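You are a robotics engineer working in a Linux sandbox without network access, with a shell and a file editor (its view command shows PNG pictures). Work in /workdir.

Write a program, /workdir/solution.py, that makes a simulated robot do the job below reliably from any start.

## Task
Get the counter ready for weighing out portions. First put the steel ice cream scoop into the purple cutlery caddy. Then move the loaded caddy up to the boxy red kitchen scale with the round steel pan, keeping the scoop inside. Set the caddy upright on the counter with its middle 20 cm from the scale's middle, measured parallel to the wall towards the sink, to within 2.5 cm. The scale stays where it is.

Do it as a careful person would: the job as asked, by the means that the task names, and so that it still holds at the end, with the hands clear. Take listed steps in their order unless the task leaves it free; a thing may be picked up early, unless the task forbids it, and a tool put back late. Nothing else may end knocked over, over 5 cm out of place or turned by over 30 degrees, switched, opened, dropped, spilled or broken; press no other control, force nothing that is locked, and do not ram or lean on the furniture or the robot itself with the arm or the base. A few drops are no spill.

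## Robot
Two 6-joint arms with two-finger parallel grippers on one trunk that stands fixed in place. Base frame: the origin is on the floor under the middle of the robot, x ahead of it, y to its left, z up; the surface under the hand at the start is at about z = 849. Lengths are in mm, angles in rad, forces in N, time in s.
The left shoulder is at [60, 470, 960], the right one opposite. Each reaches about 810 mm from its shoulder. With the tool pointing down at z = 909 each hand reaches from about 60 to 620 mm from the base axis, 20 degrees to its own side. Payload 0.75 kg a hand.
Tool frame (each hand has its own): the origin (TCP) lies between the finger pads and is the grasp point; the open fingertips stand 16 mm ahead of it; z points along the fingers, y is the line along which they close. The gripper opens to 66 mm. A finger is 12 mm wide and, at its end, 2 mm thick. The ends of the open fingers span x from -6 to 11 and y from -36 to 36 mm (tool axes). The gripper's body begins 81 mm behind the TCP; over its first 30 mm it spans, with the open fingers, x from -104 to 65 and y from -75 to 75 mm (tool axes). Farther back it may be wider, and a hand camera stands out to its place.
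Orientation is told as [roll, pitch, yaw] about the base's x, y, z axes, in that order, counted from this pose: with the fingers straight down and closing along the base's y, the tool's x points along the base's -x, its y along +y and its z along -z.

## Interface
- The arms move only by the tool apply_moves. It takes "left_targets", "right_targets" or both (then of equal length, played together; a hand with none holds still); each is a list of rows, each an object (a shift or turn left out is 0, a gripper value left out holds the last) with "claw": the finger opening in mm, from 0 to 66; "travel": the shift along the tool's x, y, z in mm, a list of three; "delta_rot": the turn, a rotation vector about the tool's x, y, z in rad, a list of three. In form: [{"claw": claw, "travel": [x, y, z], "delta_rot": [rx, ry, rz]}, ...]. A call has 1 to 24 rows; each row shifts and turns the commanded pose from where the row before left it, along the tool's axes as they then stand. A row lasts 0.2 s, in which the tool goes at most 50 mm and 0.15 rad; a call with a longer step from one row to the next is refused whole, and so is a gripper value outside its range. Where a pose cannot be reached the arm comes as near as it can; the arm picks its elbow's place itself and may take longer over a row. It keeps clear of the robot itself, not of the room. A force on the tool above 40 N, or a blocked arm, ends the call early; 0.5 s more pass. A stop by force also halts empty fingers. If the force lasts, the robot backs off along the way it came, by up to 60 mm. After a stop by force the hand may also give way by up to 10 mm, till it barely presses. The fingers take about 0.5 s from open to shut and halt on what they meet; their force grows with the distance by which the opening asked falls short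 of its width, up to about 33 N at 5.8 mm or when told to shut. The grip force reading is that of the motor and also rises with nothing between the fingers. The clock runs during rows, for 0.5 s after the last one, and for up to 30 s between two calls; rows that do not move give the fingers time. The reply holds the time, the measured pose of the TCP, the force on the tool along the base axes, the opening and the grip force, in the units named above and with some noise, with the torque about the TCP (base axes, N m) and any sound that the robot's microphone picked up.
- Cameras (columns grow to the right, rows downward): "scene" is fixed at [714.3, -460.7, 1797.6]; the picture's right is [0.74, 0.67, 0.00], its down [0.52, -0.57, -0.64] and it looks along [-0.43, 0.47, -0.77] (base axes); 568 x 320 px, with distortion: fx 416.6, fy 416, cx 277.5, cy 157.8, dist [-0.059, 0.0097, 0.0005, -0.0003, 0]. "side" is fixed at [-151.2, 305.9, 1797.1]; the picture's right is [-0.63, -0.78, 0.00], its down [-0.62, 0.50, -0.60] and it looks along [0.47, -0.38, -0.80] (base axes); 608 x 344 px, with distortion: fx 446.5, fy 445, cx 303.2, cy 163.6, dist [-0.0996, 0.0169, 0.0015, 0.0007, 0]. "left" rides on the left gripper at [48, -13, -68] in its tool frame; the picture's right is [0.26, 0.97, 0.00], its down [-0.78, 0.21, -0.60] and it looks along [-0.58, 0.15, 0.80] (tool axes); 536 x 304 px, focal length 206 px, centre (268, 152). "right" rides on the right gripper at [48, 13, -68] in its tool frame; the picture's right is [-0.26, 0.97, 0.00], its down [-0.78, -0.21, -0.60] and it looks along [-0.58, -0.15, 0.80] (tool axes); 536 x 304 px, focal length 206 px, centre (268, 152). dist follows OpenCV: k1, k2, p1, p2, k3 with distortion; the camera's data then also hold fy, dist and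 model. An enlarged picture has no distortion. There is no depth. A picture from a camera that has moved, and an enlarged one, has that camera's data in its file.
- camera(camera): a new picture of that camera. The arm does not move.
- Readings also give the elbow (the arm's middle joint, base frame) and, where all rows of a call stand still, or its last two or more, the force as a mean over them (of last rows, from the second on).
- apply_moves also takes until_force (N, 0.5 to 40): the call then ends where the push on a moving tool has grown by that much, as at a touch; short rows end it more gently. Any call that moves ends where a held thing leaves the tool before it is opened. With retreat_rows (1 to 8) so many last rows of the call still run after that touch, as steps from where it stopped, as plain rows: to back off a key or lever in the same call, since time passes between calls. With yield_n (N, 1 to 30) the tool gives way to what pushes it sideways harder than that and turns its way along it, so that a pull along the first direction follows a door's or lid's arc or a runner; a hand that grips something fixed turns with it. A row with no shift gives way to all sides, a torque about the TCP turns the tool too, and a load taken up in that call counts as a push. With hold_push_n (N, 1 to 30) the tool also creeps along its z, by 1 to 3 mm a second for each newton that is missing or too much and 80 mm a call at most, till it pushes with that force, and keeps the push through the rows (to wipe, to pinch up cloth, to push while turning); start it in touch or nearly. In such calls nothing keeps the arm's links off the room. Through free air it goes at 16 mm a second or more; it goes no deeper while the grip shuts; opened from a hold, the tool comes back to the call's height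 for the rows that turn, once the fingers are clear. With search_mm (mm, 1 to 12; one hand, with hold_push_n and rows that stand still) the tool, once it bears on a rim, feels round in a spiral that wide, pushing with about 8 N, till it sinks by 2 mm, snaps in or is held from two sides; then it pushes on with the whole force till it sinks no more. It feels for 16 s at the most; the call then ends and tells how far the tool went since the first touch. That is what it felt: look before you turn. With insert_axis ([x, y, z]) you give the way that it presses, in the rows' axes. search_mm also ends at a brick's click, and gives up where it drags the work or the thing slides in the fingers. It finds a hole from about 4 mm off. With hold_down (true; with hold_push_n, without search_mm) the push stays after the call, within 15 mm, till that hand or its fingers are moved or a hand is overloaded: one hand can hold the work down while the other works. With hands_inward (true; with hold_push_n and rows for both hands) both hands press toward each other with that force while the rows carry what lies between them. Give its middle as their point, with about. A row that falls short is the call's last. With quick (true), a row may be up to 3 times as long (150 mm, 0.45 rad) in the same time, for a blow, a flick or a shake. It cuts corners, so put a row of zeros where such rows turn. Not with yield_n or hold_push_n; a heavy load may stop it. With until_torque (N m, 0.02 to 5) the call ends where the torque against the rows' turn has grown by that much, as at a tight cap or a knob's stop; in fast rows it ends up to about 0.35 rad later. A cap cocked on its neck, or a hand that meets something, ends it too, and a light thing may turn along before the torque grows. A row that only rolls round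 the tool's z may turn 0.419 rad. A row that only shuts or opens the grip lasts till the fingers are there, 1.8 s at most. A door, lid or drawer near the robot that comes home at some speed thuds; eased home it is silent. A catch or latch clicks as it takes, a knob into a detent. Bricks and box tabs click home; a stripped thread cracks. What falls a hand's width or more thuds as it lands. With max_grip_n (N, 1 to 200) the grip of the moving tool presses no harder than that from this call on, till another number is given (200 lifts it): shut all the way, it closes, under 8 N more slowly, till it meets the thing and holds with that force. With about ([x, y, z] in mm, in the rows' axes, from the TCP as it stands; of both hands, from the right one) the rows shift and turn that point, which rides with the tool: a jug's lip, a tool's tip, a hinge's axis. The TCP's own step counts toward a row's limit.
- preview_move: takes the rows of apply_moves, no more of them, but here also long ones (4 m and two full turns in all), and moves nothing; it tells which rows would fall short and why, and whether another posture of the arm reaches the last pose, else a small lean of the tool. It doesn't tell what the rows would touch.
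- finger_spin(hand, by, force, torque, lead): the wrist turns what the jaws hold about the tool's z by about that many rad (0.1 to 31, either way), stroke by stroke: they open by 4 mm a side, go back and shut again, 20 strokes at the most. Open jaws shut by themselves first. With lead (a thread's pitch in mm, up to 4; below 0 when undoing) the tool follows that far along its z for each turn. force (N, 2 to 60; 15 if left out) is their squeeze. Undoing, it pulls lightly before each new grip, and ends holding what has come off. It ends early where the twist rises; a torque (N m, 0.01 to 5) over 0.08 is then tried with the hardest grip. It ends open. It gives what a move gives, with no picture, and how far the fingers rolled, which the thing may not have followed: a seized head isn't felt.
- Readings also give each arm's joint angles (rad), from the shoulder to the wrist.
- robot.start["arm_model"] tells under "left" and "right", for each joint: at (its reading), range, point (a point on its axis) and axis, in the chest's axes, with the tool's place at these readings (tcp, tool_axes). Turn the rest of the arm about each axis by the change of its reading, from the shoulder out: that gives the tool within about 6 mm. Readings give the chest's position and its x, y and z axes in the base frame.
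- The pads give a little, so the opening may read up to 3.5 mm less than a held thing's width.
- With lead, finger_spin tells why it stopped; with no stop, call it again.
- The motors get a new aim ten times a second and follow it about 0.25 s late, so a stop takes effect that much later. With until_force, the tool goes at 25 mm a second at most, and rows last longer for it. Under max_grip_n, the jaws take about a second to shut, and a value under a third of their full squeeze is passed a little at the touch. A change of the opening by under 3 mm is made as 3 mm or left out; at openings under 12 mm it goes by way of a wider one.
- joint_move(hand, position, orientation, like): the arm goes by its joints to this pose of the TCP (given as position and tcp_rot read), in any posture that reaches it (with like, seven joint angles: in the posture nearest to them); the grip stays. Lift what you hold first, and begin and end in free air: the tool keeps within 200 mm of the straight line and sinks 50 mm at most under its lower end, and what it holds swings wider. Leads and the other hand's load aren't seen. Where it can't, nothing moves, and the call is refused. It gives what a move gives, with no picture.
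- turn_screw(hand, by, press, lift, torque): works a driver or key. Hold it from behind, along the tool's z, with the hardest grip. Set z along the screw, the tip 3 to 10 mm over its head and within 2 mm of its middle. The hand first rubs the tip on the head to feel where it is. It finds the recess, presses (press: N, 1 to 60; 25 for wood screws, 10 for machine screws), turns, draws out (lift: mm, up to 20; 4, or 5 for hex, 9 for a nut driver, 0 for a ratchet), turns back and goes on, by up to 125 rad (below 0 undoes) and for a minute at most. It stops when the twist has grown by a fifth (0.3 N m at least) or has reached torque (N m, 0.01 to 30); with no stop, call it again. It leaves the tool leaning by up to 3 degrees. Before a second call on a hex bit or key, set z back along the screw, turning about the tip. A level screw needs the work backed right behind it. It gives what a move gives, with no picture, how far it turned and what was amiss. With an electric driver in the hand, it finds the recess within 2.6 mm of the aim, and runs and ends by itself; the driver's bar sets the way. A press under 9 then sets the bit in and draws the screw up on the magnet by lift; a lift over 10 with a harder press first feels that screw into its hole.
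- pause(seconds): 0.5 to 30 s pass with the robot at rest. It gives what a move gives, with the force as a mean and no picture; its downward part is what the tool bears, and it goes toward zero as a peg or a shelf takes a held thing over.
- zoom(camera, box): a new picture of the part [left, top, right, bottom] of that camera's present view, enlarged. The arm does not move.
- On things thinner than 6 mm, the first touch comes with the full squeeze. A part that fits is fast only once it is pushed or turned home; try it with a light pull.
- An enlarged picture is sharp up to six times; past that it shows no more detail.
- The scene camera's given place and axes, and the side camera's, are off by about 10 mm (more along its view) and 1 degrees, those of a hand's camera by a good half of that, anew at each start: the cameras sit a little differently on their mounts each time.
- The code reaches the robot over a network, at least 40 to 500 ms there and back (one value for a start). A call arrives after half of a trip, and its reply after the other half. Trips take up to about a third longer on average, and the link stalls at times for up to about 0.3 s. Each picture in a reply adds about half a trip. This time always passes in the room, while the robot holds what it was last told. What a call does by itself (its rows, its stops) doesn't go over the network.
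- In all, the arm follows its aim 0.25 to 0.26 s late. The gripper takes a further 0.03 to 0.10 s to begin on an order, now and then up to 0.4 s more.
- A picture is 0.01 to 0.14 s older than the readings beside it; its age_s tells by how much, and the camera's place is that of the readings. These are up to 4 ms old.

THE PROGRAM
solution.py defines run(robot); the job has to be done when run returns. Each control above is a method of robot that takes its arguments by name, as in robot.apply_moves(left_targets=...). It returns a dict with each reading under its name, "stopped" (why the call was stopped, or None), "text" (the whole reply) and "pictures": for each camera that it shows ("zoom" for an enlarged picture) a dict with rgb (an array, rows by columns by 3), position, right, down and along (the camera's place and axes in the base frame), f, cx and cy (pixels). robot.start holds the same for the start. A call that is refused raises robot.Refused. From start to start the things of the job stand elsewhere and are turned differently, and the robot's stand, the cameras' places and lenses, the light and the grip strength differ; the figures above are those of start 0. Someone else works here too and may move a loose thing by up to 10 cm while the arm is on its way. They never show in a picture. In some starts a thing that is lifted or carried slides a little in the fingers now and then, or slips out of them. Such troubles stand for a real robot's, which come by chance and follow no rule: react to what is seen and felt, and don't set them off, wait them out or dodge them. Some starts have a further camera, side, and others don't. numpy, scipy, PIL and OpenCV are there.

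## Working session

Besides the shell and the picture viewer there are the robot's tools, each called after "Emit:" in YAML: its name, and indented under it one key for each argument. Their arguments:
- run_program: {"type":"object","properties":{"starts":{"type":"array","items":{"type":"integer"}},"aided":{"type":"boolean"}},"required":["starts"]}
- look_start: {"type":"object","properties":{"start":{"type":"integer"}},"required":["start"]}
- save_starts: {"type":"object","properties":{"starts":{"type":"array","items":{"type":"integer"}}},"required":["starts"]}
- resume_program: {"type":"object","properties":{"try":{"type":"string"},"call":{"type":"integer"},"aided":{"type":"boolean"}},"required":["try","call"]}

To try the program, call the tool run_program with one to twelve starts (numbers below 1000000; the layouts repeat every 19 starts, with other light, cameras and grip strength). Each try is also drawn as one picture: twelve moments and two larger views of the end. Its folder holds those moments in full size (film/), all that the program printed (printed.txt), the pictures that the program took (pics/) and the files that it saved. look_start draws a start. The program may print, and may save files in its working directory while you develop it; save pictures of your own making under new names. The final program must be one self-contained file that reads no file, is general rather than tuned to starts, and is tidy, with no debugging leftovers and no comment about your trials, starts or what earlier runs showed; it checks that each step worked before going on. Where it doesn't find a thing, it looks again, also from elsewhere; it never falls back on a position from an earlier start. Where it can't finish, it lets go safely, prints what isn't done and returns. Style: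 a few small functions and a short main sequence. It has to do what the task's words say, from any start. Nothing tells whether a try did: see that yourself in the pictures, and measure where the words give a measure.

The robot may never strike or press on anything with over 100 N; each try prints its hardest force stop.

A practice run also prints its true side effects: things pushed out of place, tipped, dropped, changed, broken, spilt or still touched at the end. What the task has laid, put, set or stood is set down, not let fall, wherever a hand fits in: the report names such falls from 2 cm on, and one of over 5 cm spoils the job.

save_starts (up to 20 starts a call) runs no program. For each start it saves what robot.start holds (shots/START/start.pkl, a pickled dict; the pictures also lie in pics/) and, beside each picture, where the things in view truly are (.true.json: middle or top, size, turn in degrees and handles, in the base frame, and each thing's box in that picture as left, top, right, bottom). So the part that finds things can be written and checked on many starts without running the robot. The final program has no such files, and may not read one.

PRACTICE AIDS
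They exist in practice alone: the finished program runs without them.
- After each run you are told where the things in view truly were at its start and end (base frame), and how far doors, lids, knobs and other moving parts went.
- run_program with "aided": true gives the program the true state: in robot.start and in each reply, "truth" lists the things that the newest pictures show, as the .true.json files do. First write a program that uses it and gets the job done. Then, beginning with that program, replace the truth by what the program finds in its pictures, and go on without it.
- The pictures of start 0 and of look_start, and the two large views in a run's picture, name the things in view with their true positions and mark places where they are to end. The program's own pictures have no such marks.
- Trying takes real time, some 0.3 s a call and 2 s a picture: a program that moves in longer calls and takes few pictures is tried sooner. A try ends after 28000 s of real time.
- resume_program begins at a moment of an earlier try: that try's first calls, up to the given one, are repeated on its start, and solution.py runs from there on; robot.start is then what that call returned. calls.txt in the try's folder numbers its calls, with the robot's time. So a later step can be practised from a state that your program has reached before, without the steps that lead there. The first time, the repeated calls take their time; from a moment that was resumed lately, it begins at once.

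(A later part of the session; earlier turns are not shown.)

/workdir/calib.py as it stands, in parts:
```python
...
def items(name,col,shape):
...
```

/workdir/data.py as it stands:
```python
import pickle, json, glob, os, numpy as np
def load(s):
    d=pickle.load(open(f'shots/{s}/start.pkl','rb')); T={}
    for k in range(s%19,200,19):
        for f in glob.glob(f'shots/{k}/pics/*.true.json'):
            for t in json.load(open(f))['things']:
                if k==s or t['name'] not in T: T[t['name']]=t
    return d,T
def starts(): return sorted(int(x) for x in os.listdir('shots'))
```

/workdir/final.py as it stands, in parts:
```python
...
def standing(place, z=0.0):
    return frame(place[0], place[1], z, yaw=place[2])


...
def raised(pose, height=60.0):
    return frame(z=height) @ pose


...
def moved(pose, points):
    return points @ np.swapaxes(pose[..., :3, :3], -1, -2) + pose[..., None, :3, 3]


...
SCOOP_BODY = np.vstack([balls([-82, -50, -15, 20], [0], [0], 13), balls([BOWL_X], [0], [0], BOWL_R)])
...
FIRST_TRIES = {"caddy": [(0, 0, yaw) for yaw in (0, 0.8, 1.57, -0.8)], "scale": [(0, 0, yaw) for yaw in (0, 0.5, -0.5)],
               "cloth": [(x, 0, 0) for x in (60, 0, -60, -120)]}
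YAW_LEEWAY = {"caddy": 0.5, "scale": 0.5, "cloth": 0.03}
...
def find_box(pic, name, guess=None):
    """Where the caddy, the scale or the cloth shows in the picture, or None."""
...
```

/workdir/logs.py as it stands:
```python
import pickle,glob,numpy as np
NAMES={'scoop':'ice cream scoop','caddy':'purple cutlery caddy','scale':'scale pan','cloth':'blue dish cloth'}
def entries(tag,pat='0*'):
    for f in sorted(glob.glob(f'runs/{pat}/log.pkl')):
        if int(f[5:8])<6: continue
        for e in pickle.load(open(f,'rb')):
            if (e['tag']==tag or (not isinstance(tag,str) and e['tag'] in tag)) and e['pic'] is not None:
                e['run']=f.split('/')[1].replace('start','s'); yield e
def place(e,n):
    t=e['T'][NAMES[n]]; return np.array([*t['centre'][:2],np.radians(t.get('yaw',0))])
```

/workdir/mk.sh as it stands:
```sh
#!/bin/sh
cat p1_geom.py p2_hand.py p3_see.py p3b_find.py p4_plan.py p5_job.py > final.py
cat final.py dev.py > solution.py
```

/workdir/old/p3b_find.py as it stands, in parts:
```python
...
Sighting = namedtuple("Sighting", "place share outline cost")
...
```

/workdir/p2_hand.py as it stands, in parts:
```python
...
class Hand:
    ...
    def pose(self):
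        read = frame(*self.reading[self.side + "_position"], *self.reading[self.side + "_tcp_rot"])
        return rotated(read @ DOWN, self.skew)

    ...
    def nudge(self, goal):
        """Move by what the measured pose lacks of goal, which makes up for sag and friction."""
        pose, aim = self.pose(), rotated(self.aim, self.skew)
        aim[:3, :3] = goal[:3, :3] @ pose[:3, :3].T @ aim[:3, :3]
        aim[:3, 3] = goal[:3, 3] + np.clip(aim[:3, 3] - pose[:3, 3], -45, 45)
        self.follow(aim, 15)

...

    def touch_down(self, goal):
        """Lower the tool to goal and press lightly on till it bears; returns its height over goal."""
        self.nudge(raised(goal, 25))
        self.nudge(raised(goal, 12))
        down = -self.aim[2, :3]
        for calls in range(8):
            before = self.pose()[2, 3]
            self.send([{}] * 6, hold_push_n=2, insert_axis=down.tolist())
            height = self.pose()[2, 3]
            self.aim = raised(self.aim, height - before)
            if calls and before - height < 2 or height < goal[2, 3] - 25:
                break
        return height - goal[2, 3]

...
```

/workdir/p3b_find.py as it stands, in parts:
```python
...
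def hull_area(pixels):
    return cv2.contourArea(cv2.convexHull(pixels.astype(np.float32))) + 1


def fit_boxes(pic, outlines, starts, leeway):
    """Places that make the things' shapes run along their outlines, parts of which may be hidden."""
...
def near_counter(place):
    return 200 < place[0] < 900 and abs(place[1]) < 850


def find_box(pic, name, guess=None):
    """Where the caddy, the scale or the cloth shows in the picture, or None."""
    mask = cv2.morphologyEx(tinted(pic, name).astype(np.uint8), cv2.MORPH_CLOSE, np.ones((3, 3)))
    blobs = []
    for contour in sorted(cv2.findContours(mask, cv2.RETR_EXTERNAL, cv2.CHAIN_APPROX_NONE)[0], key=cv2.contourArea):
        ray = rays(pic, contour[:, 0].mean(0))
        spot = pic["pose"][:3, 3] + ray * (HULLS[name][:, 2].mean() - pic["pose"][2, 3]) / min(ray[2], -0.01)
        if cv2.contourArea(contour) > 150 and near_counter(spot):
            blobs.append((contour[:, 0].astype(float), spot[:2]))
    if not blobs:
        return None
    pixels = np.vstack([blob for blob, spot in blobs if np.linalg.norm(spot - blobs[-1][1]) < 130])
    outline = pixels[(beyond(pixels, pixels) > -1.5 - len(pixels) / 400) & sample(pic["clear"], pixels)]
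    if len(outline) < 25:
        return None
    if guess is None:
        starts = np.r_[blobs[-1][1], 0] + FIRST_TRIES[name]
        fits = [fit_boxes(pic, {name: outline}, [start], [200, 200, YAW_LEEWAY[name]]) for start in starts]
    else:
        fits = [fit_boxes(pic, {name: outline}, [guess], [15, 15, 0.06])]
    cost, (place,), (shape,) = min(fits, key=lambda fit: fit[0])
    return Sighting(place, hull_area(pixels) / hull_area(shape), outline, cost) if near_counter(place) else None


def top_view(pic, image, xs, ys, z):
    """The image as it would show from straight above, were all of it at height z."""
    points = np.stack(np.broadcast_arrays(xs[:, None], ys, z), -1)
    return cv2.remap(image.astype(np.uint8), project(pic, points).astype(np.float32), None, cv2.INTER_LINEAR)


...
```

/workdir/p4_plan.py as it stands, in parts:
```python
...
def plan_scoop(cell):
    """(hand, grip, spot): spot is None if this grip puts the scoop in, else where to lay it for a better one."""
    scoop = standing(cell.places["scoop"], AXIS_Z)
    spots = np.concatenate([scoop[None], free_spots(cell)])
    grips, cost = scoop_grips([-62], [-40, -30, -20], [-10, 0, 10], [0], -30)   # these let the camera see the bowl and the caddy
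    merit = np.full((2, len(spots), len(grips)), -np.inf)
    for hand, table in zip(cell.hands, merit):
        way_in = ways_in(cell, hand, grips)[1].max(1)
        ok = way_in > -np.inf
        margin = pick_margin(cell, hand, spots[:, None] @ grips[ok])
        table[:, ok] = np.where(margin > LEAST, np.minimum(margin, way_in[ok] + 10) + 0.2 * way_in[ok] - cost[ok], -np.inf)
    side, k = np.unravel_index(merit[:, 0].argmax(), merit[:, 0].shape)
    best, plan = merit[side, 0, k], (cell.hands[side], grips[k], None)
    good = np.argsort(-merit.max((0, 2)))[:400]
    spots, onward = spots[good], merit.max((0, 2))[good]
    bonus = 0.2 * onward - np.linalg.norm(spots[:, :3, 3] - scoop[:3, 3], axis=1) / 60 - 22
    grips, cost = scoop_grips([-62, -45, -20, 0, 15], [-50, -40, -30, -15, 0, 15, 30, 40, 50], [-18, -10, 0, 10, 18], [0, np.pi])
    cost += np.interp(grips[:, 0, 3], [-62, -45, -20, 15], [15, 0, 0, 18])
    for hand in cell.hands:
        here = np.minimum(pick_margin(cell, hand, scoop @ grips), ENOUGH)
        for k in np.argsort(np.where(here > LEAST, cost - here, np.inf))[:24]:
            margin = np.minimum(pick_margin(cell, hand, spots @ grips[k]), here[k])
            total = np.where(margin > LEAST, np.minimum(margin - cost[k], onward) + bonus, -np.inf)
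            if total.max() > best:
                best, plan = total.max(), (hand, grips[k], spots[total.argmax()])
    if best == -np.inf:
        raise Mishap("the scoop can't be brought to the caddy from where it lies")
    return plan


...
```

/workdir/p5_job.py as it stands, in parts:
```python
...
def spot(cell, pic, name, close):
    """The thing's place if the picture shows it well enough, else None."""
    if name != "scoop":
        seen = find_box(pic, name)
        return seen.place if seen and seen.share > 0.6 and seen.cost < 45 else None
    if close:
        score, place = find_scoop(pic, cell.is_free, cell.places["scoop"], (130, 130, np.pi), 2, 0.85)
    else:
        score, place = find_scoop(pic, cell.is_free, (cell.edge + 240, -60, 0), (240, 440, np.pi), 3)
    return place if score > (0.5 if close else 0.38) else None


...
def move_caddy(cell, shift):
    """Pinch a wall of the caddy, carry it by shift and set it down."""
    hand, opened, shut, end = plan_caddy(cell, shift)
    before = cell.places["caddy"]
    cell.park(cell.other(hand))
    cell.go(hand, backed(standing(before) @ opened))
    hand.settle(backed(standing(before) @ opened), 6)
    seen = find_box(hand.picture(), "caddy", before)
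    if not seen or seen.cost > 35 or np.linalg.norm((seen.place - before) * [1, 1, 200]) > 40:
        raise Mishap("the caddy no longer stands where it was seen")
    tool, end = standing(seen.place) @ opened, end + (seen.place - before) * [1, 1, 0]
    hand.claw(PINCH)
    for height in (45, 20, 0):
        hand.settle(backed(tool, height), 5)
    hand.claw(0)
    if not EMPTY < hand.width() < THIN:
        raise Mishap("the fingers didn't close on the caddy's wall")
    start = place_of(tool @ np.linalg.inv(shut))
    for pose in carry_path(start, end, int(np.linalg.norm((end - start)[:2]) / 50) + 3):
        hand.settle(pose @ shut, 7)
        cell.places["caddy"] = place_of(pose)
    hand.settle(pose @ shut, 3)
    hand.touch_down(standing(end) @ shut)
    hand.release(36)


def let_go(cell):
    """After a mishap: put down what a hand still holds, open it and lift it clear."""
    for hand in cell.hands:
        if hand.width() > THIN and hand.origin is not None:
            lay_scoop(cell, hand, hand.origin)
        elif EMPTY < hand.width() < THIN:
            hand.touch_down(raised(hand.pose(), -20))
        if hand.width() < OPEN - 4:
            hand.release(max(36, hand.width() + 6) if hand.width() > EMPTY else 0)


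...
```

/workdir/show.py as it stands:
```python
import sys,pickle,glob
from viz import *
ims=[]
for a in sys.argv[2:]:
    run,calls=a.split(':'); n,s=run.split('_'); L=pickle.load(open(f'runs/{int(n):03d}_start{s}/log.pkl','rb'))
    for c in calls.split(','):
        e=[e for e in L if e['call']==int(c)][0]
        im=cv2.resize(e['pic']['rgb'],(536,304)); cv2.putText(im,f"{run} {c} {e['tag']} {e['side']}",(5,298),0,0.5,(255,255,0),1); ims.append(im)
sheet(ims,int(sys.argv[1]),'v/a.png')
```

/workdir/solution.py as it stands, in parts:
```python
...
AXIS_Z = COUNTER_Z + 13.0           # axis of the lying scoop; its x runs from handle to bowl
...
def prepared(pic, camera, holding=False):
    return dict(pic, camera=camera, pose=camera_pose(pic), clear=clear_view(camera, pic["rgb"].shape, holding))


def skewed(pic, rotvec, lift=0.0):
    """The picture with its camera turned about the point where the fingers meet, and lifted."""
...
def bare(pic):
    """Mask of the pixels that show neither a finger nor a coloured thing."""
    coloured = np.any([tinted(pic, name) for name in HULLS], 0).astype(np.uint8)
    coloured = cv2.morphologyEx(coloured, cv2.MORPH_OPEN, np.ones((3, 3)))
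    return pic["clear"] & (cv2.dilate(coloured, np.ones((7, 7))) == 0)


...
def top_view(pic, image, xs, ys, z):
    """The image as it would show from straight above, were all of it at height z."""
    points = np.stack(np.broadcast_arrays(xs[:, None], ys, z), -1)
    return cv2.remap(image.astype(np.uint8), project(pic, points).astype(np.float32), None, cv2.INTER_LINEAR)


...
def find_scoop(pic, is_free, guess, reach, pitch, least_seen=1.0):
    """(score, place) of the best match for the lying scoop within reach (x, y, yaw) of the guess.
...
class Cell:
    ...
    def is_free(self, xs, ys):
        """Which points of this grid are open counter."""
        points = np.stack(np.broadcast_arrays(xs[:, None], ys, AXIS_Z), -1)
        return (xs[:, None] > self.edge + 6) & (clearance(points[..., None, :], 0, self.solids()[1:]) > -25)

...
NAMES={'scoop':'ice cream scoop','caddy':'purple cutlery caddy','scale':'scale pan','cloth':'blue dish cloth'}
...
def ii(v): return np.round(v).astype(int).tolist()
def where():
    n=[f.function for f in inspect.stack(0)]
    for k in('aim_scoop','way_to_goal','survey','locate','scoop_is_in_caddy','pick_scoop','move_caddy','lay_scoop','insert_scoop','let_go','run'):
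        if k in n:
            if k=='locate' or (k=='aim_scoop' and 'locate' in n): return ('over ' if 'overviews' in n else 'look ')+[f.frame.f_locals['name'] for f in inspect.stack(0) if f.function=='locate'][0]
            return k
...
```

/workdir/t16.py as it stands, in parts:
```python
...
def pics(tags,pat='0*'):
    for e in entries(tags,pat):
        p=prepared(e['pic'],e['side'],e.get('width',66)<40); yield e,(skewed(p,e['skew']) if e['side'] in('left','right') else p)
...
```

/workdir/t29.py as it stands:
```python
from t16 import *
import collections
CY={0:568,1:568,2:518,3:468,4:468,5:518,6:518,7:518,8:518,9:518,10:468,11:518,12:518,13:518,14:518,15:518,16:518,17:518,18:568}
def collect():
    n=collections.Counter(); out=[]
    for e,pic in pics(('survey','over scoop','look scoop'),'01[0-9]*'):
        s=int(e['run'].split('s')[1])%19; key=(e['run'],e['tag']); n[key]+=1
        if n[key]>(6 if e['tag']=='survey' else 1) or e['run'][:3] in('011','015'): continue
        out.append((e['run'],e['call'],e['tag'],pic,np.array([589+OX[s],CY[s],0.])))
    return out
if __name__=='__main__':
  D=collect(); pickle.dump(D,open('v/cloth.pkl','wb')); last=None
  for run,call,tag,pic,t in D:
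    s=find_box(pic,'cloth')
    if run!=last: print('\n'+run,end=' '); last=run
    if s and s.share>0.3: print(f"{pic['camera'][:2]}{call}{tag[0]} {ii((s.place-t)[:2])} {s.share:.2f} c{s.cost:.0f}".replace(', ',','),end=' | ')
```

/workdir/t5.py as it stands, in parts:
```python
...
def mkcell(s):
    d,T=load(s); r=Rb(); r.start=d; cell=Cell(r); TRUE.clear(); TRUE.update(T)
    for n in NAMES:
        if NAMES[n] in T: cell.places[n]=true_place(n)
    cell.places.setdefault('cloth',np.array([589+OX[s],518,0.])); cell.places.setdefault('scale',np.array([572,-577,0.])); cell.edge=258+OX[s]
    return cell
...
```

View /workdir/v/b.png

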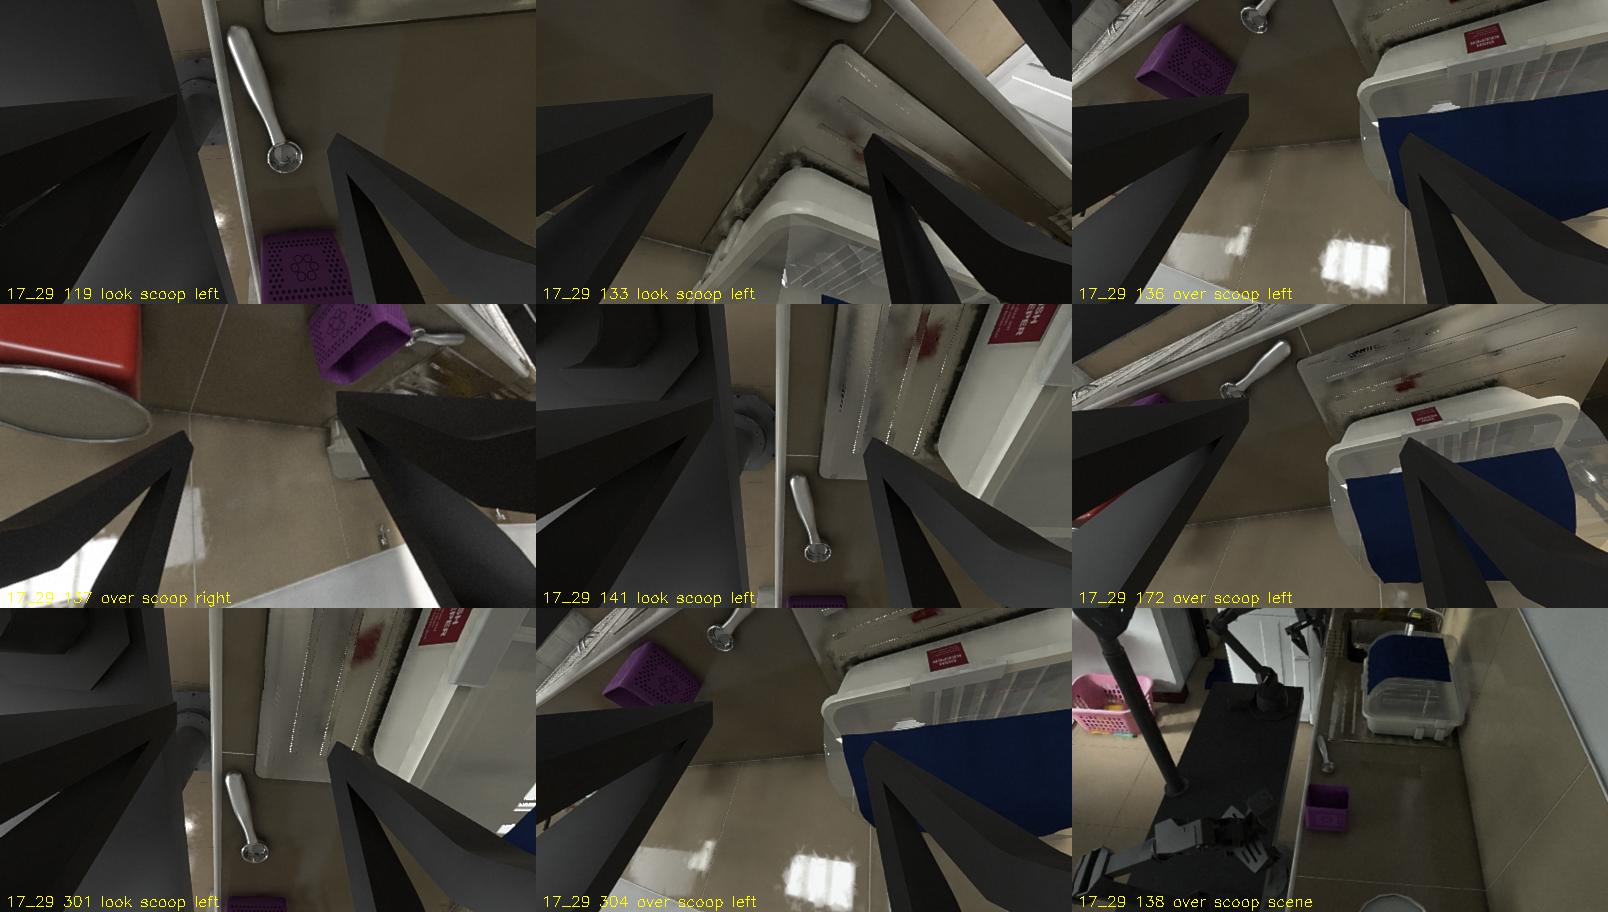

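```bash
cd /workdir && cat t16.py; cat viz.py | head -30; cat > t34.py <<'E'
from t16 import *
import solution as S
L=pickle.load(open('runs/017_start29/log.pkl','rb'))
ims=[]
for e in L:
    if e['call'] in (119,141,301,172,133):
        pic=skewed(prepared(e['pic'],e['side']),e['skew']); 
        from t5 import mkcell
        cell=mkcell(10); cell.places=e['places']; cell.edge=e['edge']
        t=e['T'][NAMES['scoop']]; p=np.array([*t['centre'][:2],np.radians(t['yaw'])])
        sc,pl=find_scoop(pic,cell.is_free,p,(25,25,0.3),2,0.85); print(e['call'],round(sc,2),ii((pl-p)*[1,1,57.3]),cell.places.get('scoop'))
        guess=p; reach=(130,130); pitch=2
        xs, ys = (np.arange(m - r - 120, m + r + 120, pitch) for m, r in zip(guess[:2], reach))
        rgb = top_view(pic, pic["rgb"], xs, ys, AXIS_Z)
        seen = (top_view(pic, bare(pic), xs, ys, AXIS_Z) > 0) & cell.is_free(xs, ys)
        filled = np.where(seen[..., None], rgb, np.median(rgb[seen], axis=0).astype(np.uint8))
        smooth = cv2.GaussianBlur(rgb.astype(np.float32), (0, 0), 1.2 / pitch)
        light = np.log((smooth + 8) / (cv2.medianBlur(filled, int(90 / pitch) | 1) + np.float32(8)))
        small, large = (np.ones((int(size / pitch) | 1,) * 2) for size in (6, 10))
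        busy = cv2.morphologyEx(light.mean(-1), cv2.MORPH_GRADIENT, small)
        busy = cv2.erode(cv2.morphologyEx(busy, cv2.MORPH_CLOSE, large), small)
        cool = 1.7 * light[..., 2] - 0.7 * light[..., 0]
        steel = (np.clip(np.maximum(cool / 0.35, busy / 0.45), 0, 1) - 0.45) * seen
        ims.append(np.vstack([rgb,np.repeat(np.uint8((steel+.45)*255)[...,None],3,2)]))
cv2.imwrite('v/a.png',np.hstack(ims)[...,::-1])
E
python t34.py
```

```text
from logs import *; from solution import *; from t5 import OX; from viz import sheet
def pics(tags,pat='0*'):
    for e in entries(tags,pat):
        p=prepared(e['pic'],e['side'],e.get('width',66)<40); yield e,(skewed(p,e['skew']) if e['side'] in('left','right') else p)
if __name__=='__main__':
  ims=[]; n={}
  for e,pic in pics(('survey','over scoop','over scale','park')):
    n[e['run']]=n.get(e['run'],0)+1
    if n[e['run']]>5: continue
    true=258+OX[int(e['run'].split('s')[1])%19]; r=find_edge(pic)
    print(e['run'],e['call'],e['side'],None if r is None else r-true,end=' | ')
    if r is not None and abs(r-true)>22 or e['call']<5 and r is None:
        xs,ys=np.arange(150,700,2.),np.arange(-600,500,2.); im=top_view(pic,pic['rgb']*bare(pic)[...,None],xs,ys,COUNTER_Z); cv2.putText(im,f"{e['run']} {e['call']} {r} {true}",(5,260),0,0.5,(255,255,0),1); ims.append(im)
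  sheet(ims[:9],3,'v/a.png')
import numpy as np, cv2, pickle
def proj(pic,P):
    P=np.asarray(P,float); M=np.array([pic['right'],pic['down'],pic['along']])
    c=(P-pic['position'])@M.T; x=c[...,:2]/np.maximum(c[...,2:],1)
    if 'dist' in pic:
        k1,k2,p1,p2,k3=pic['dist']; r=(x**2).sum(-1,keepdims=True); a,b=x[...,:1],x[...,1:]
        x=x*(1+k1*r+k2*r*r)+np.concatenate([2*p1*a*b+p2*(r+2*a*a),p1*(r+2*b*b)+2*p2*a*b],-1)
    return x*[pic['f'],pic.get('fy',pic['f'])]+[pic['cx'],pic['cy']]
def poly(im,pic,P,col,closed=True,k=1):
    cv2.polylines(im,[np.round(((proj(pic,P)+0.0)*k-0.5)*8).astype(np.int32)],closed,col,1,cv2.LINE_AA,3)
def box(im,pic,c,s,yaw,col,k=1):
    a=np.radians(yaw);R=np.array([[np.cos(a),-np.sin(a),0],[np.sin(a),np.cos(a),0],[0,0,1]])
    S=np.array([[1,1],[1,-1],[-1,-1],[-1,1]])
    lo=np.c_[S,-np.ones(4)]*np.array(s)/2@R.T+c; hi=np.c_[S,np.ones(4)]*np.array(s)/2@R.T+c
    poly(im,pic,lo,col,k=k);poly(im,pic,hi,col,k=k)
    for a,b in zip(lo,hi): poly(im,pic,[a,b],col,k=k)
def overlay(pic,T,k=1):
    im=cv2.resize(pic['rgb'],None,fx=k,fy=k).copy()
    for n in('purple cutlery caddy','dial scale','ice cream scoop'):
        if n in T: box(im,pic,T[n]['centre'],T[n]['size'],T[n]['yaw'],(0,255,0),k)
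    return im
def sheet(ims,cols,out,size=None):
    if size: ims=[cv2.resize(i,size,interpolation=cv2.INTER_AREA) for i in ims]
    ims=list(ims)+[np.zeros_like(ims[0])]*(-len(ims)%cols)
    cv2.imwrite(out,np.vstack([np.hstack(ims[i:i+cols]) for i in range(0,len(ims),cols)])[:,:,::-1])
119 0.64 [3, -3, -1] [320.         174.88083305  -1.3962634 ]
133 0.25 [11, 5, 7] [416.         282.88083305  -3.21140582]
141 0.66 [5, -21, -1] [294.         358.          -1.57079633]
172 0.46 [-9, 1, -1] [416.         282.88083305  -3.21140582]
301 0.64 [1, -21, -1] [332.         354.88083305  -1.53588974]
```

View /workdir/v/a.png

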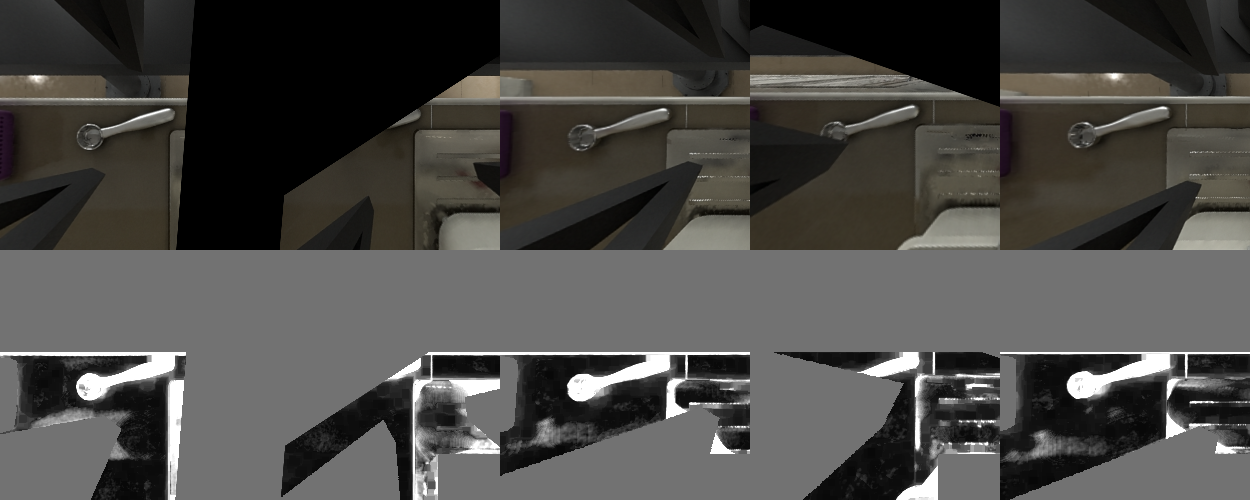

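```bash
cd /workdir && python show.py 3 17_34:5,6,7,8,11,16; cat > t35.py <<'E'
from t16 import *
L=pickle.load(open('runs/017_start34/log.pkl','rb'))
for e in L[:6]:
    pic=prepared(e['pic'],e['side']); pic=skewed(pic,e['skew']) if e['side'] in('left','right') else pic
    s=find_box(pic,'scale'); print(e['call'],e['side'],s and (ii(s.place*[1,1,57.3]),round(s.share,2),round(s.cost),len(s.outline)))
E
python t35.py
```

```text
5 left ([527, 555, 1], 0.1, 70, 90)
6 right ([261, -839, 29], 4619.5, 20, 106)
7 scene ([454, -545, 0], 0.73, 10, 139)
8 side None
11 left ([612, 593, 8], 0.08, 48, 82)
16 right ([750, -162, 1], 4487.0, 22, 145)
```

View /workdir/v/a.png

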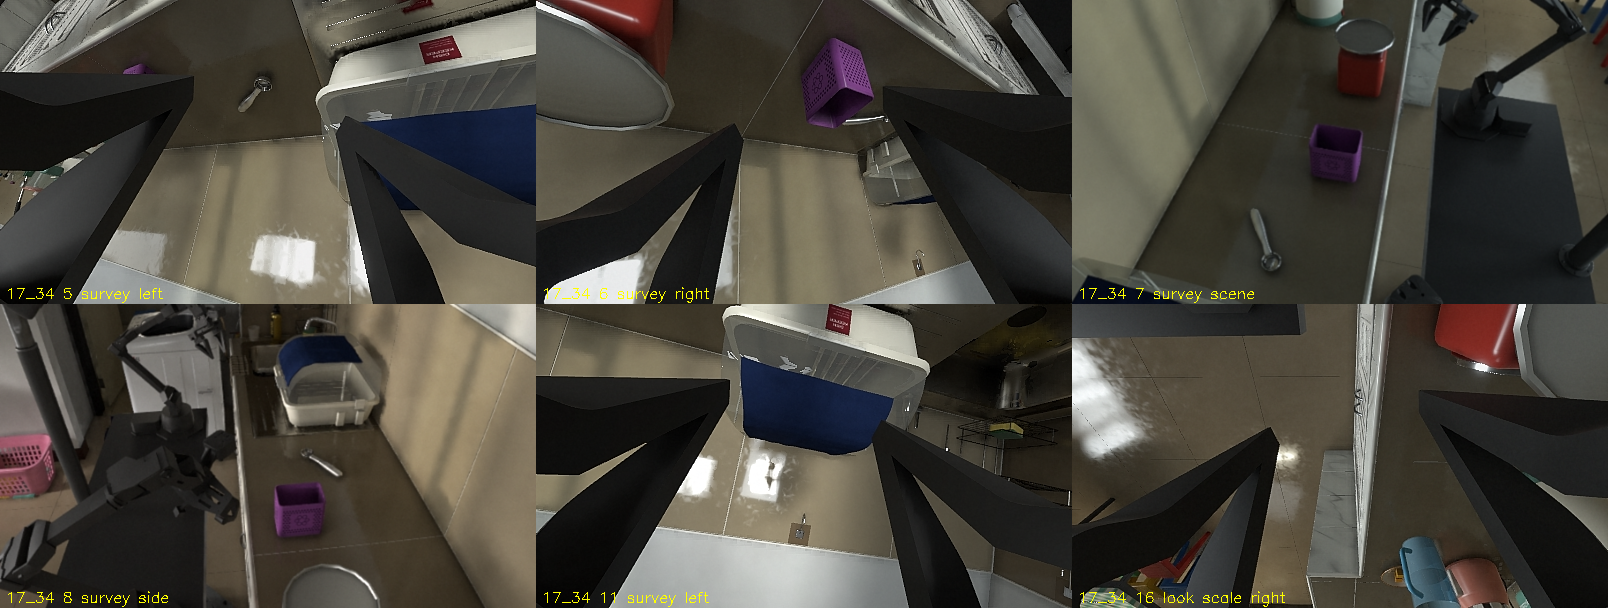

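```bash
cd /workdir && cat logs.py; python - <<'E'
s=open('p3b_find.py').read()
old=s[s.index("    if guess is None:\n        starts"):s.index("def top_view")]
new='''    if guess is None:
        starts, leeway = np.r_[blobs[-1][1], 0] + FIRST_TRIES[name], [200, 200, YAW_LEEWAY[name]]
    else:
        starts, leeway = [guess], [15, 15, 0.06]
    fits = (fit_boxes(pic, {name: outline}, [start], leeway) for start in starts)
    seen = [Sighting(place, hull_area(pixels) / hull_area(shape), outline, cost) for cost, (place,), (shape,) in fits]
    return min((s for s in seen if s.share < 1.3 and near_counter(s.place)), key=lambda s: s.cost, default=None)


'''
s=s.replace(old,new)
open('p3b_find.py','w').write(s)
s=open('p2_hand.py').read()
s=s.replace('''    def touch_down(self, goal):
        """Lower the tool to goal and press lightly on till it bears; returns its height over goal."""
        self.nudge(raised(goal, 25))
        self.nudge(raised(goal, 12))
''','''    def touch_down(self, goal, by_way_of=(25, 12)):
        """Lower the tool to these heights over goal, then gently till it bears; returns its height over goal."""
        for height in by_way_of:
            self.nudge(raised(goal, height))
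''')
open('p2_hand.py','w').write(s)
s=open('p5_job.py').read()
s=s.replace("hand.touch_down(standing(end) @ shut)","hand.touch_down(standing(end) @ shut, ())").replace("hand.touch_down(raised(hand.pose(), -20))","hand.touch_down(raised(hand.pose(), -20), ())")
open('p5_job.py','w').write(s)
E
./mk.sh; python t35.py
cat > t36.py <<'E'
from t16 import *
from t5 import mkcell
from t29 import CY
cell=mkcell(0); D=[]
for e,pic in pics(('look scoop','over scoop'),'01[3-7]*'):
    t=e['T'].get(NAMES['scoop'])
    if t is None or t['centre'][2]>880 or e.get('edge') is None: continue
    D.append((e['run'],e['call'],e['tag'],pic,e['places'],e['edge'],np.array([*t['centre'][:2],np.radians(t['yaw'])])))
pickle.dump(D,open('v/scoops.pkl','wb')); print(len(D),sum(d[2]=='look scoop' for d in D))
E
python t36.py
```

```text
import pickle,glob,numpy as np
NAMES={'scoop':'ice cream scoop','caddy':'purple cutlery caddy','scale':'scale pan','cloth':'blue dish cloth'}
def entries(tag,pat='0*'):
    for f in sorted(glob.glob(f'runs/{pat}/log.pkl')):
        if int(f[5:8])<6: continue
        for e in pickle.load(open(f,'rb')):
            if (e['tag']==tag or (not isinstance(tag,str) and e['tag'] in tag)) and e['pic'] is not None:
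                e['run']=f.split('/')[1].replace('start','s'); yield e
def place(e,n):
    t=e['T'][NAMES[n]]; return np.array([*t['centre'][:2],np.radians(t.get('yaw',0))])
5 left ([527, 555, 1], 0.1, 70, 90)
6 right ([459, -546, -1], 0.12, 29, 106)
7 scene ([454, -545, 0], 0.73, 10, 139)
8 side None
11 left ([612, 593, 8], 0.08, 48, 82)
16 right ([457, -535, 2], 0.06, 32, 145)
180 117
```

```bash
cd /workdir && cat > t37.py <<'E'
from t16 import *
from t5 import mkcell
cell=mkcell(0); D=pickle.load(open('v/scoops.pkl','rb')); mode=sys.argv[1]
def ok(p,t): return p is not None and np.linalg.norm((p-t)[:2])<40 and abs((p[2]-t[2]+np.pi)%(2*np.pi)-np.pi)<0.35
res={}
for run,call,tag,pic,places,edge,t in D:
    if tag[:4]!=mode: continue
    cell.places=dict(places); cell.edge=edge
    if 'cloth' in cell.places: cell.places['cloth'][0]=min(cell.places['cloth'][0],edge+335)
    if mode=='look': V={'130/.85':(places['scoop'],(130,130,np.pi),2,.85),'200/.85':(places['scoop'],(200,200,np.pi),2,.85),'200/1':(places['scoop'],(200,200,np.pi),2,1.)}
    else: V={'3':((edge+240,-60,0),(240,440,np.pi),3)}
    for k,a in V.items():
        sc,p=find_scoop(pic,cell.is_free,*a); res.setdefault(k,[]).append((ok(p,t),sc,run,call,pic['camera']))
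for k,r in res.items():
    good=sorted(x[1] for x in r if x[0]); print(k,len(good),np.round(good[:14],2),'med',np.median(good).round(2)); print('   bad',[(round(float(x[1]),2),x[2][2:],x[3],x[4][:2]) for x in sorted(r,key=lambda x:-x[1]) if not x[0]][:16])
E
time (python t37.py look > v/o1.txt & python t37.py over > v/o2.txt; wait); cat v/o1.txt v/o2.txt | sed "s/, /,/g; s/'//g"
```

```text
Traceback (most recent call last):
  File "/workdir/t37.py", line 3, in <module>
    cell=mkcell(0); D=pickle.load(open('v/scoops.pkl','rb')); mode=sys.argv[1]
                                                                   ^^^
NameError: name 'sys' is not defined. Did you forget to import 'sys'?
Traceback (most recent call last):
  File "/workdir/t37.py", line 3, in <module>
    cell=mkcell(0); D=pickle.load(open('v/scoops.pkl','rb')); mode=sys.argv[1]
                                                                   ^^^
NameError: name 'sys' is not defined. Did you forget to import 'sys'?

real	0m0.653s
user	0m1.001s
sys	0m0.252s
```

```bash
cd /workdir && sed -i '1i import sys' t37.py; time (python t37.py look > v/o1.txt & python t37.py over > v/o2.txt; wait); cat v/o1.txt v/o2.txt | sed "s/, /,/g; s/'//g"
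```

```text
130/.85 97 [0.59 0.6  0.61 0.62 0.62 0.63 0.65 0.65 0.65 0.65 0.65 0.65 0.65 0.65] med 0.72
   bad [(0.65,7_s29,119,le),(0.5,7_s29,287,le),(0.5,7_s29,133,le),(0.49,7_s29,185,le),(0.48,7_s29,210,le),(0.47,7_s29,270,ri),(0.46,7_s29,193,ri),(0.44,7_s32,26,ri),(0.42,7_s29,218,le),(0.42,7_s29,141,le),(0.41,7_s29,301,le),(0.41,4_s17,20,ri),(0.41,7_s29,147,ri),(0.4,3_s6,28,ri),(0.4,7_s29,224,ri),(0.39,7_s29,262,le)]
200/.85 100 [0.59 0.6  0.61 0.62 0.62 0.62 0.63 0.63 0.65 0.65 0.65 0.65 0.65 0.65] med 0.72
   bad [(0.65,7_s29,119,le),(0.5,7_s29,287,le),(0.5,4_s17,26,le),(0.5,7_s29,133,le),(0.49,7_s29,185,le),(0.48,7_s29,210,le),(0.47,7_s29,270,ri),(0.46,7_s29,193,ri),(0.43,7_s32,26,ri),(0.41,7_s29,147,ri),(0.41,4_s17,20,ri),(0.4,3_s6,28,ri),(0.4,7_s29,224,ri),(0.39,7_s29,262,le),(0.34,7_s25,33,ri),(0.34,3_s6,22,le)]
200/1 101 [0.52 0.53 0.56 0.57 0.57 0.58 0.6  0.6  0.61 0.61 0.62 0.63 0.63 0.63] med 0.71
   bad [(0.45,7_s29,185,le),(0.44,7_s29,133,le),(0.44,7_s29,287,le),(0.42,4_s17,26,le),(0.42,7_s29,193,ri),(0.42,7_s29,210,le),(0.4,7_s29,270,ri),(0.38,7_s32,26,ri),(0.36,7_s29,262,le),(0.35,7_s29,147,ri),(0.35,4_s17,20,ri),(0.34,3_s6,28,ri),(0.34,7_s29,224,ri),(0.31,7_s25,27,le),(0.29,7_s25,33,ri),(0.29,3_s6,22,le)]
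3 35 [0.33 0.33 0.35 0.36 0.38 0.41 0.44 0.47 0.49 0.52 0.52 0.52 0.54 0.55] med 0.59
   bad [(0.58,7_s25,24,le),(0.54,7_s29,215,sc),(0.54,7_s29,138,sc),(0.51,7_s29,144,si),(0.5,3_s6,19,le),(0.5,7_s29,221,si),(0.45,7_s29,267,ri),(0.43,7_s25,30,ri),(0.43,7_s32,23,ri),(0.43,3_s6,25,ri),(0.42,7_s29,190,ri),(0.4,4_s17,23,ri),(0.39,7_s29,182,le),(0.39,7_s29,259,le),(0.38,7_s32,22,le),(0.38,4_s17,17,le)]
real	1m36.012s
user	1m45.153s
sys	0m2.433s
```

```bash
cd /workdir && python - <<'E'
s=open('p5_job.py').read()
s=s.replace('''(130, 130, np.pi), 2, 0.85)''','''(200, 200, np.pi), 2)''').replace("(0.5 if close else 0.38)","(0.47 if close else 0.33)")
open('p5_job.py','w').write(s)
s=open('p4_plan.py').read()
s=s.replace('''    bonus = 0.2 * onward - np.linalg.norm(spots[:, :3, 3] - scoop[:3, 3], axis=1) / 60 - 22
''','''    bonus = 0.2 * onward - np.linalg.norm(spots[:, :3, 3] - scoop[:3, 3], axis=1) / 60 - 22
    bonus -= 0.25 * np.maximum(cell.edge + 100 - moved(spots, SCOOP_BODY[:, :3])[..., 0].min(1), 0)
''')
open('p4_plan.py','w').write(s)
E
./mk.sh; sed -n '1,22p' runs/017_start21/log.txt | cut -c1-150; python t5.py | sed 's/, /,/g'
```

```text
11 survey edge 310.0 ('caddy',('e',[-7,3,1])) ('cloth',('e',[6,10,0])) ('scale',('e',[-10,3,0]))
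16 look scale right scale (('e',[-3,3,0]),'sh0.67 c16')
19 look caddy right caddy (('e',[-10,7,0]),'sh0.98 c7')
22 over scoop left scoop 0.52 ('e',[-1,-17,1])
25 look scoop left scoop 0.65 ('e',[-1,-13,1])
plan left [-45,0,3] [0,0,-1] x [-1,0,0] [[560,1],[203.3,0]]
29 pick_scoop left scoop 0.56 ('e',[-6,14,1])
31 pick_scoop l claw 56 w55.9 [567,246,912] lag-8 S[591,154,862] y-79 t1 C[555,-14,915] y0 t0
35 pick_scoop touch 2
36 pick_scoop l claw 0 w0.0 [573,251,867] lag-3 S[592,151,862] y-79 t1 C[555,-14,915] y0 t0
36 PRINT Trying again: the fingers didn't close on the scoop's handle
37 let_go l claw 0 w0.0 [573,251,867] lag-3 S[592,151,862] y-79 t1 C[555,-14,915] y0 t0
46 look caddy right caddy (('e',[-10,7,0]),'sh0.99 c10')
51 look scoop left scoop 0.66 ('e',[-1,-13,1])
plan left [-62,0,9] [0.34,0.16,-0.93] x [-1,0,0] None
55 pick_scoop left scoop 0.59 ('e',[10,-24,4])
58 pick_scoop l claw 56 w55.9 [585,199,915] lag-10 S[592,151,862] y-79 t1 C[555,-14,915] y0 t0
62 pick_scoop touch 7
63 pick_scoop l claw 0 w26.9 [584,202,877] lag-5 S[592,151,862] y-79 t1 C[555,-14,915] y0 t0
72 aim_scoop left held 0.55 swing 1 ('bowl-caddy',[-7,-5])
72 aim_scoop left caddy (('e',[6,14,2]),'sh0.44 c6')
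80 aim_scoop left held 0.64 swing 1 ('bowl-caddy',[7,9])
0 l [0.34,0.0,-0.94] None 1.6 in 27 [0.33 0.18] pick [36.]
1 l [-0.64,0.0,-0.77] [418,109] 1.6 then l [0.64,0.0,-0.77] True in 27 [-0.33  0.18] pick [40.]
2 l [0.0,0.17,-0.98] [528,196] 1.7 then l [0.5,0.0,-0.87] True in 24 [-0.33  0.18] pick [43.]
3 r [0.5,0.0,-0.87] None 1.6 in 23 [-0.33  0.18] pick [31.]
4 l [-0.64,0.0,-0.77] [458,98] 0.9 then r [0.5,0.0,-0.87] True in 24 [-0.33  0.18] pick [30.]
5 l [-0.26,0.0,-0.97] [458,131] 0.9 then r [0.64,0.0,-0.77] True in 27 [-0.33  0.18] pick [35.]
6 l [0.34,-0.16,-0.93] None 1.1 in 24 [0.33 0.18] pick [21.]
7 l [-0.0,0.0,-1.0] [498,197] 1.3 then l [0.64,0.0,-0.77] True in 27 [-0.33  0.18] pick [40.]
8 l [-0.26,0.17,-0.95] [458,143] 1.0 then r [0.64,-0.13,-0.75] True in 27 [-0.33  0.18] pick [39.]
9 l [0.5,0.0,-0.87] None 1.9 in 24 [0.33 0.18] pick [42.]
10 l [-0.5,0.15,-0.85] [358,148] 1.7 then l [0.5,0.0,-0.87] True in 24 [0.33 0.18] pick [33.]
11 l [0.34,0.16,-0.93] None 1.4 in 26 [0.33 0.18] pick [26.]
12 l [0.5,0.0,-0.87] None 1.5 in 24 [-0.33  0.18] pick [53.]
13 l [-0.64,0.0,-0.77] [468,115] 1.2 then r [0.5,0.0,-0.87] True in 29 [0.33 0.18] pick [29.]
14 l [0.5,0.0,-0.87] None 1.4 in 16 [-0.33  0.18] pick [40.]
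15 l [-0.64,0.0,-0.77] [438,119] 1.3 then r [0.5,0.0,-0.87] True in 27 [0.33 0.18] pick [33.]
16 l [-0.0,0.17,-0.98] [518,147] 1.2 then l [0.64,0.0,-0.77] True in 27 [-0.33  0.18] pick [40.]
17 l [0.5,0.0,-0.87] None 1.3 in 22 [-0.33  0.18] pick [53.]
18 l [-0.0,0.0,-1.0] [498,214] 1.0 then l [0.64,0.0,-0.77] True in 27 [-0.33  0.18] pick [40.]
```

```bash
cd /workdir && cat > t38.py <<'E'
import sys
from t16 import *
from t5 import mkcell
cell=mkcell(0); out=[]
for e,pic in pics(('pick_scoop',),'01[3-7]*'):
    t=e['T'].get(NAMES['scoop']); t=np.array([*t['centre'][:2],np.radians(t['yaw'])])
    cell.places=dict(e['places']); cell.edge=e['edge']; g=cell.places['scoop']
    sc,p=find_scoop(pic,cell.is_free,g,(32,32,0.16),1.5,0.5)
    if p is None: continue
    f=lambda q:ii((np.linalg.inv(standing(g))@standing(q))[:2,3])
    out.append(f"{e['run'][2:]}:{e['call']} {sc:.2f} {f(p)} t{f(t)}".replace(', ',','))
print(' | '.join(out))
E
python t38.py
```

```text
3_s10:23 0.09 [-11,32] t[17,-85] | 3_s10:37 0.64 [12,10] t[3,10] | 3_s10:75 0.62 [23,-1] t[-10,-5] | 3_s11:23 0.66 [17,2] t[-6,2] | 3_s12:24 0.42 [-33,-11] t[-76,-14] | 3_s12:38 0.64 [27,1] t[-9,1] | 3_s6:38 0.04 [-18,5] t[37,-56] | 3_s6:48 0.67 [13,1] t[1,0] | 3_s6:80 0.55 [-8,9] t[7,-2] | 3_s8:23 0.75 [16,13] t[8,10] | 3_s8:65 0.65 [-24,1] t[-16,0] | 3_s9:24 0.46 [35,-20] t[93,-21] | 3_s9:48 0.72 [6,0] t[-1,-3] | 4_s13:23 0.68 [10,8] t[-7,-2] | 4_s13:49 0.72 [5,6] t[-11,0] | 4_s13:93 0.73 [-34,-5] t[-22,-1] | 4_s14:23 0.65 [14,13] t[-4,-6] | 4_s14:76 0.59 [21,3] t[-4,-6] | 4_s14:118 0.59 [35,3] t[-3,-7] | 4_s14:163 0.62 [18,2] t[-11,-6] | 4_s15:24 0.74 [1,0] t[-8,3] | 4_s15:65 0.55 [4,1] t[-16,1] | 4_s16:29 0.70 [4,0] t[-1,4] | 4_s16:60 0.62 [18,15] t[-3,5] | 4_s16:86 0.64 [3,16] t[1,4] | 4_s16:116 0.61 [-19,12] t[0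,5] | 4_s16:144 0.60 [-22,10] t[-3,6] | 4_s16:171 0.68 [8,13] t[-2,5] | 4_s16:211 0.64 [5,2] t[1,-5] | 4_s16:241 0.66 [7,-1] t[-2,-4] | 4_s17:36 0.63 [-7,-1] t[-6,-2] | 4_s18:30 0.15 [-16,40] t[-8,74] | 4_s18:44 0.76 [-4,-2] t[1,1] | 4_s18:83 0.59 [-22,-9] t[-3,-2] | 6_s19:29 0.67 [17,6] t[0,-4] | 6_s20:27 0.44 [-21,26] t[-46,30] | 6_s20:42 0.70 [1,-2] t[-3,-4] | 6_s20:71 0.71 [-5,-7] t[-7,-4] | 6_s20:113 0.62 [-17,2] t[0,3] | 6_s20:194 0.61 [-16,5] t[0,5] | 6_s20:224 0.58 [0,1] t[8,-3] | 6_s21:46 0.58 [-25,3] t[-18,-4] | 6_s22:28 0.68 [-1,-2] t[-9,4] | 6_s23:61 0.77 [-9,9] t[18,4] | 6_s23:90 0.76 [-7,2] t[7,-4] | 6_s23:131 0.58 [-2,-6] t[-4,14] | 6_s24:24 0.66 [5,0] t[-7,-4] | 6_s24:66 0.53 [19,-5] t[-16,0] | 6_s26:24 0.18 [18,19] t[-3,59] | 6_s26:38 0.70 [-8,11] t[-5,5] | 6_s26:78 0.69 [-20,0] t[3,-4] | 6_s33:23 0.65 [26,4] t[-8,4] | 7_s21:29 0.56 [36,13] t[50,16] | 7_s21:55 0.59 [13,9] t[-13,4] | 7_s23:29 0.80 [-1,2] t[17,-3] | 7_s23:72 0.58 [5,-7] t[3,12] | 7_s25:43 0.75 [-19,-11] t[-6,-6] | 7_s25:78 0.58 [-33,1] t[-2,-5] | 7_s27:29 0.34 [11,-30] t[15,-68] | 7_s27:43 0.76 [-9,0] t[-4,4] | 7_s27:89 0.54 [16,-4] t[-8,-2] | 7_s28:29 0.62 [-22,1] t[-16,-5] | 7_s29:25 0.78 [-4,1] t[-1,2] | 7_s29:58 0.79 [3,-2] t[-1,0] | 7_s29:95 0.60 [-22,2] t[-2,6] | 7_s29:123 0.32 [3,2] t[98,105] | 7_s29:291 0.16 [11,-11] t[169,-27] | 7_s29:311 0.58 [-15,-5] t[2,3] | 7_s30:29 0.67 [-6,-3] t[-11,3] | 7_s31:29 0.68 [-4,-3] t[-4,-6] | 7_s31:59 0.63 [-13,-1] t[2,0] | 7_s31:88 0.68 [1,2] t[-7,-1] | 7_s31:122 0.59 [-26,3] t[-16,1] | 7_s32:39 0.78 [-7,12] t[9,0] | 7_s32:82 0.48 [-32,6] t[-6,1] | 7_s32:101 0.57 [26,2] t[-11,3] | 7_s34:29 0.74 [-5,-5] t[-15,0] | 7_s34:58 0.76 [9,-2] t[-7,1] | 7_s34:86 0.76 [6,-1] t[-9,0] | 7_s34:113 0.76 [8,-1] t[-14,-1] | 7_s34:154 0.58 [12,0] t[-8,-3] | 7_s34:185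 0.60 [18,0] t[-2,-3]
```

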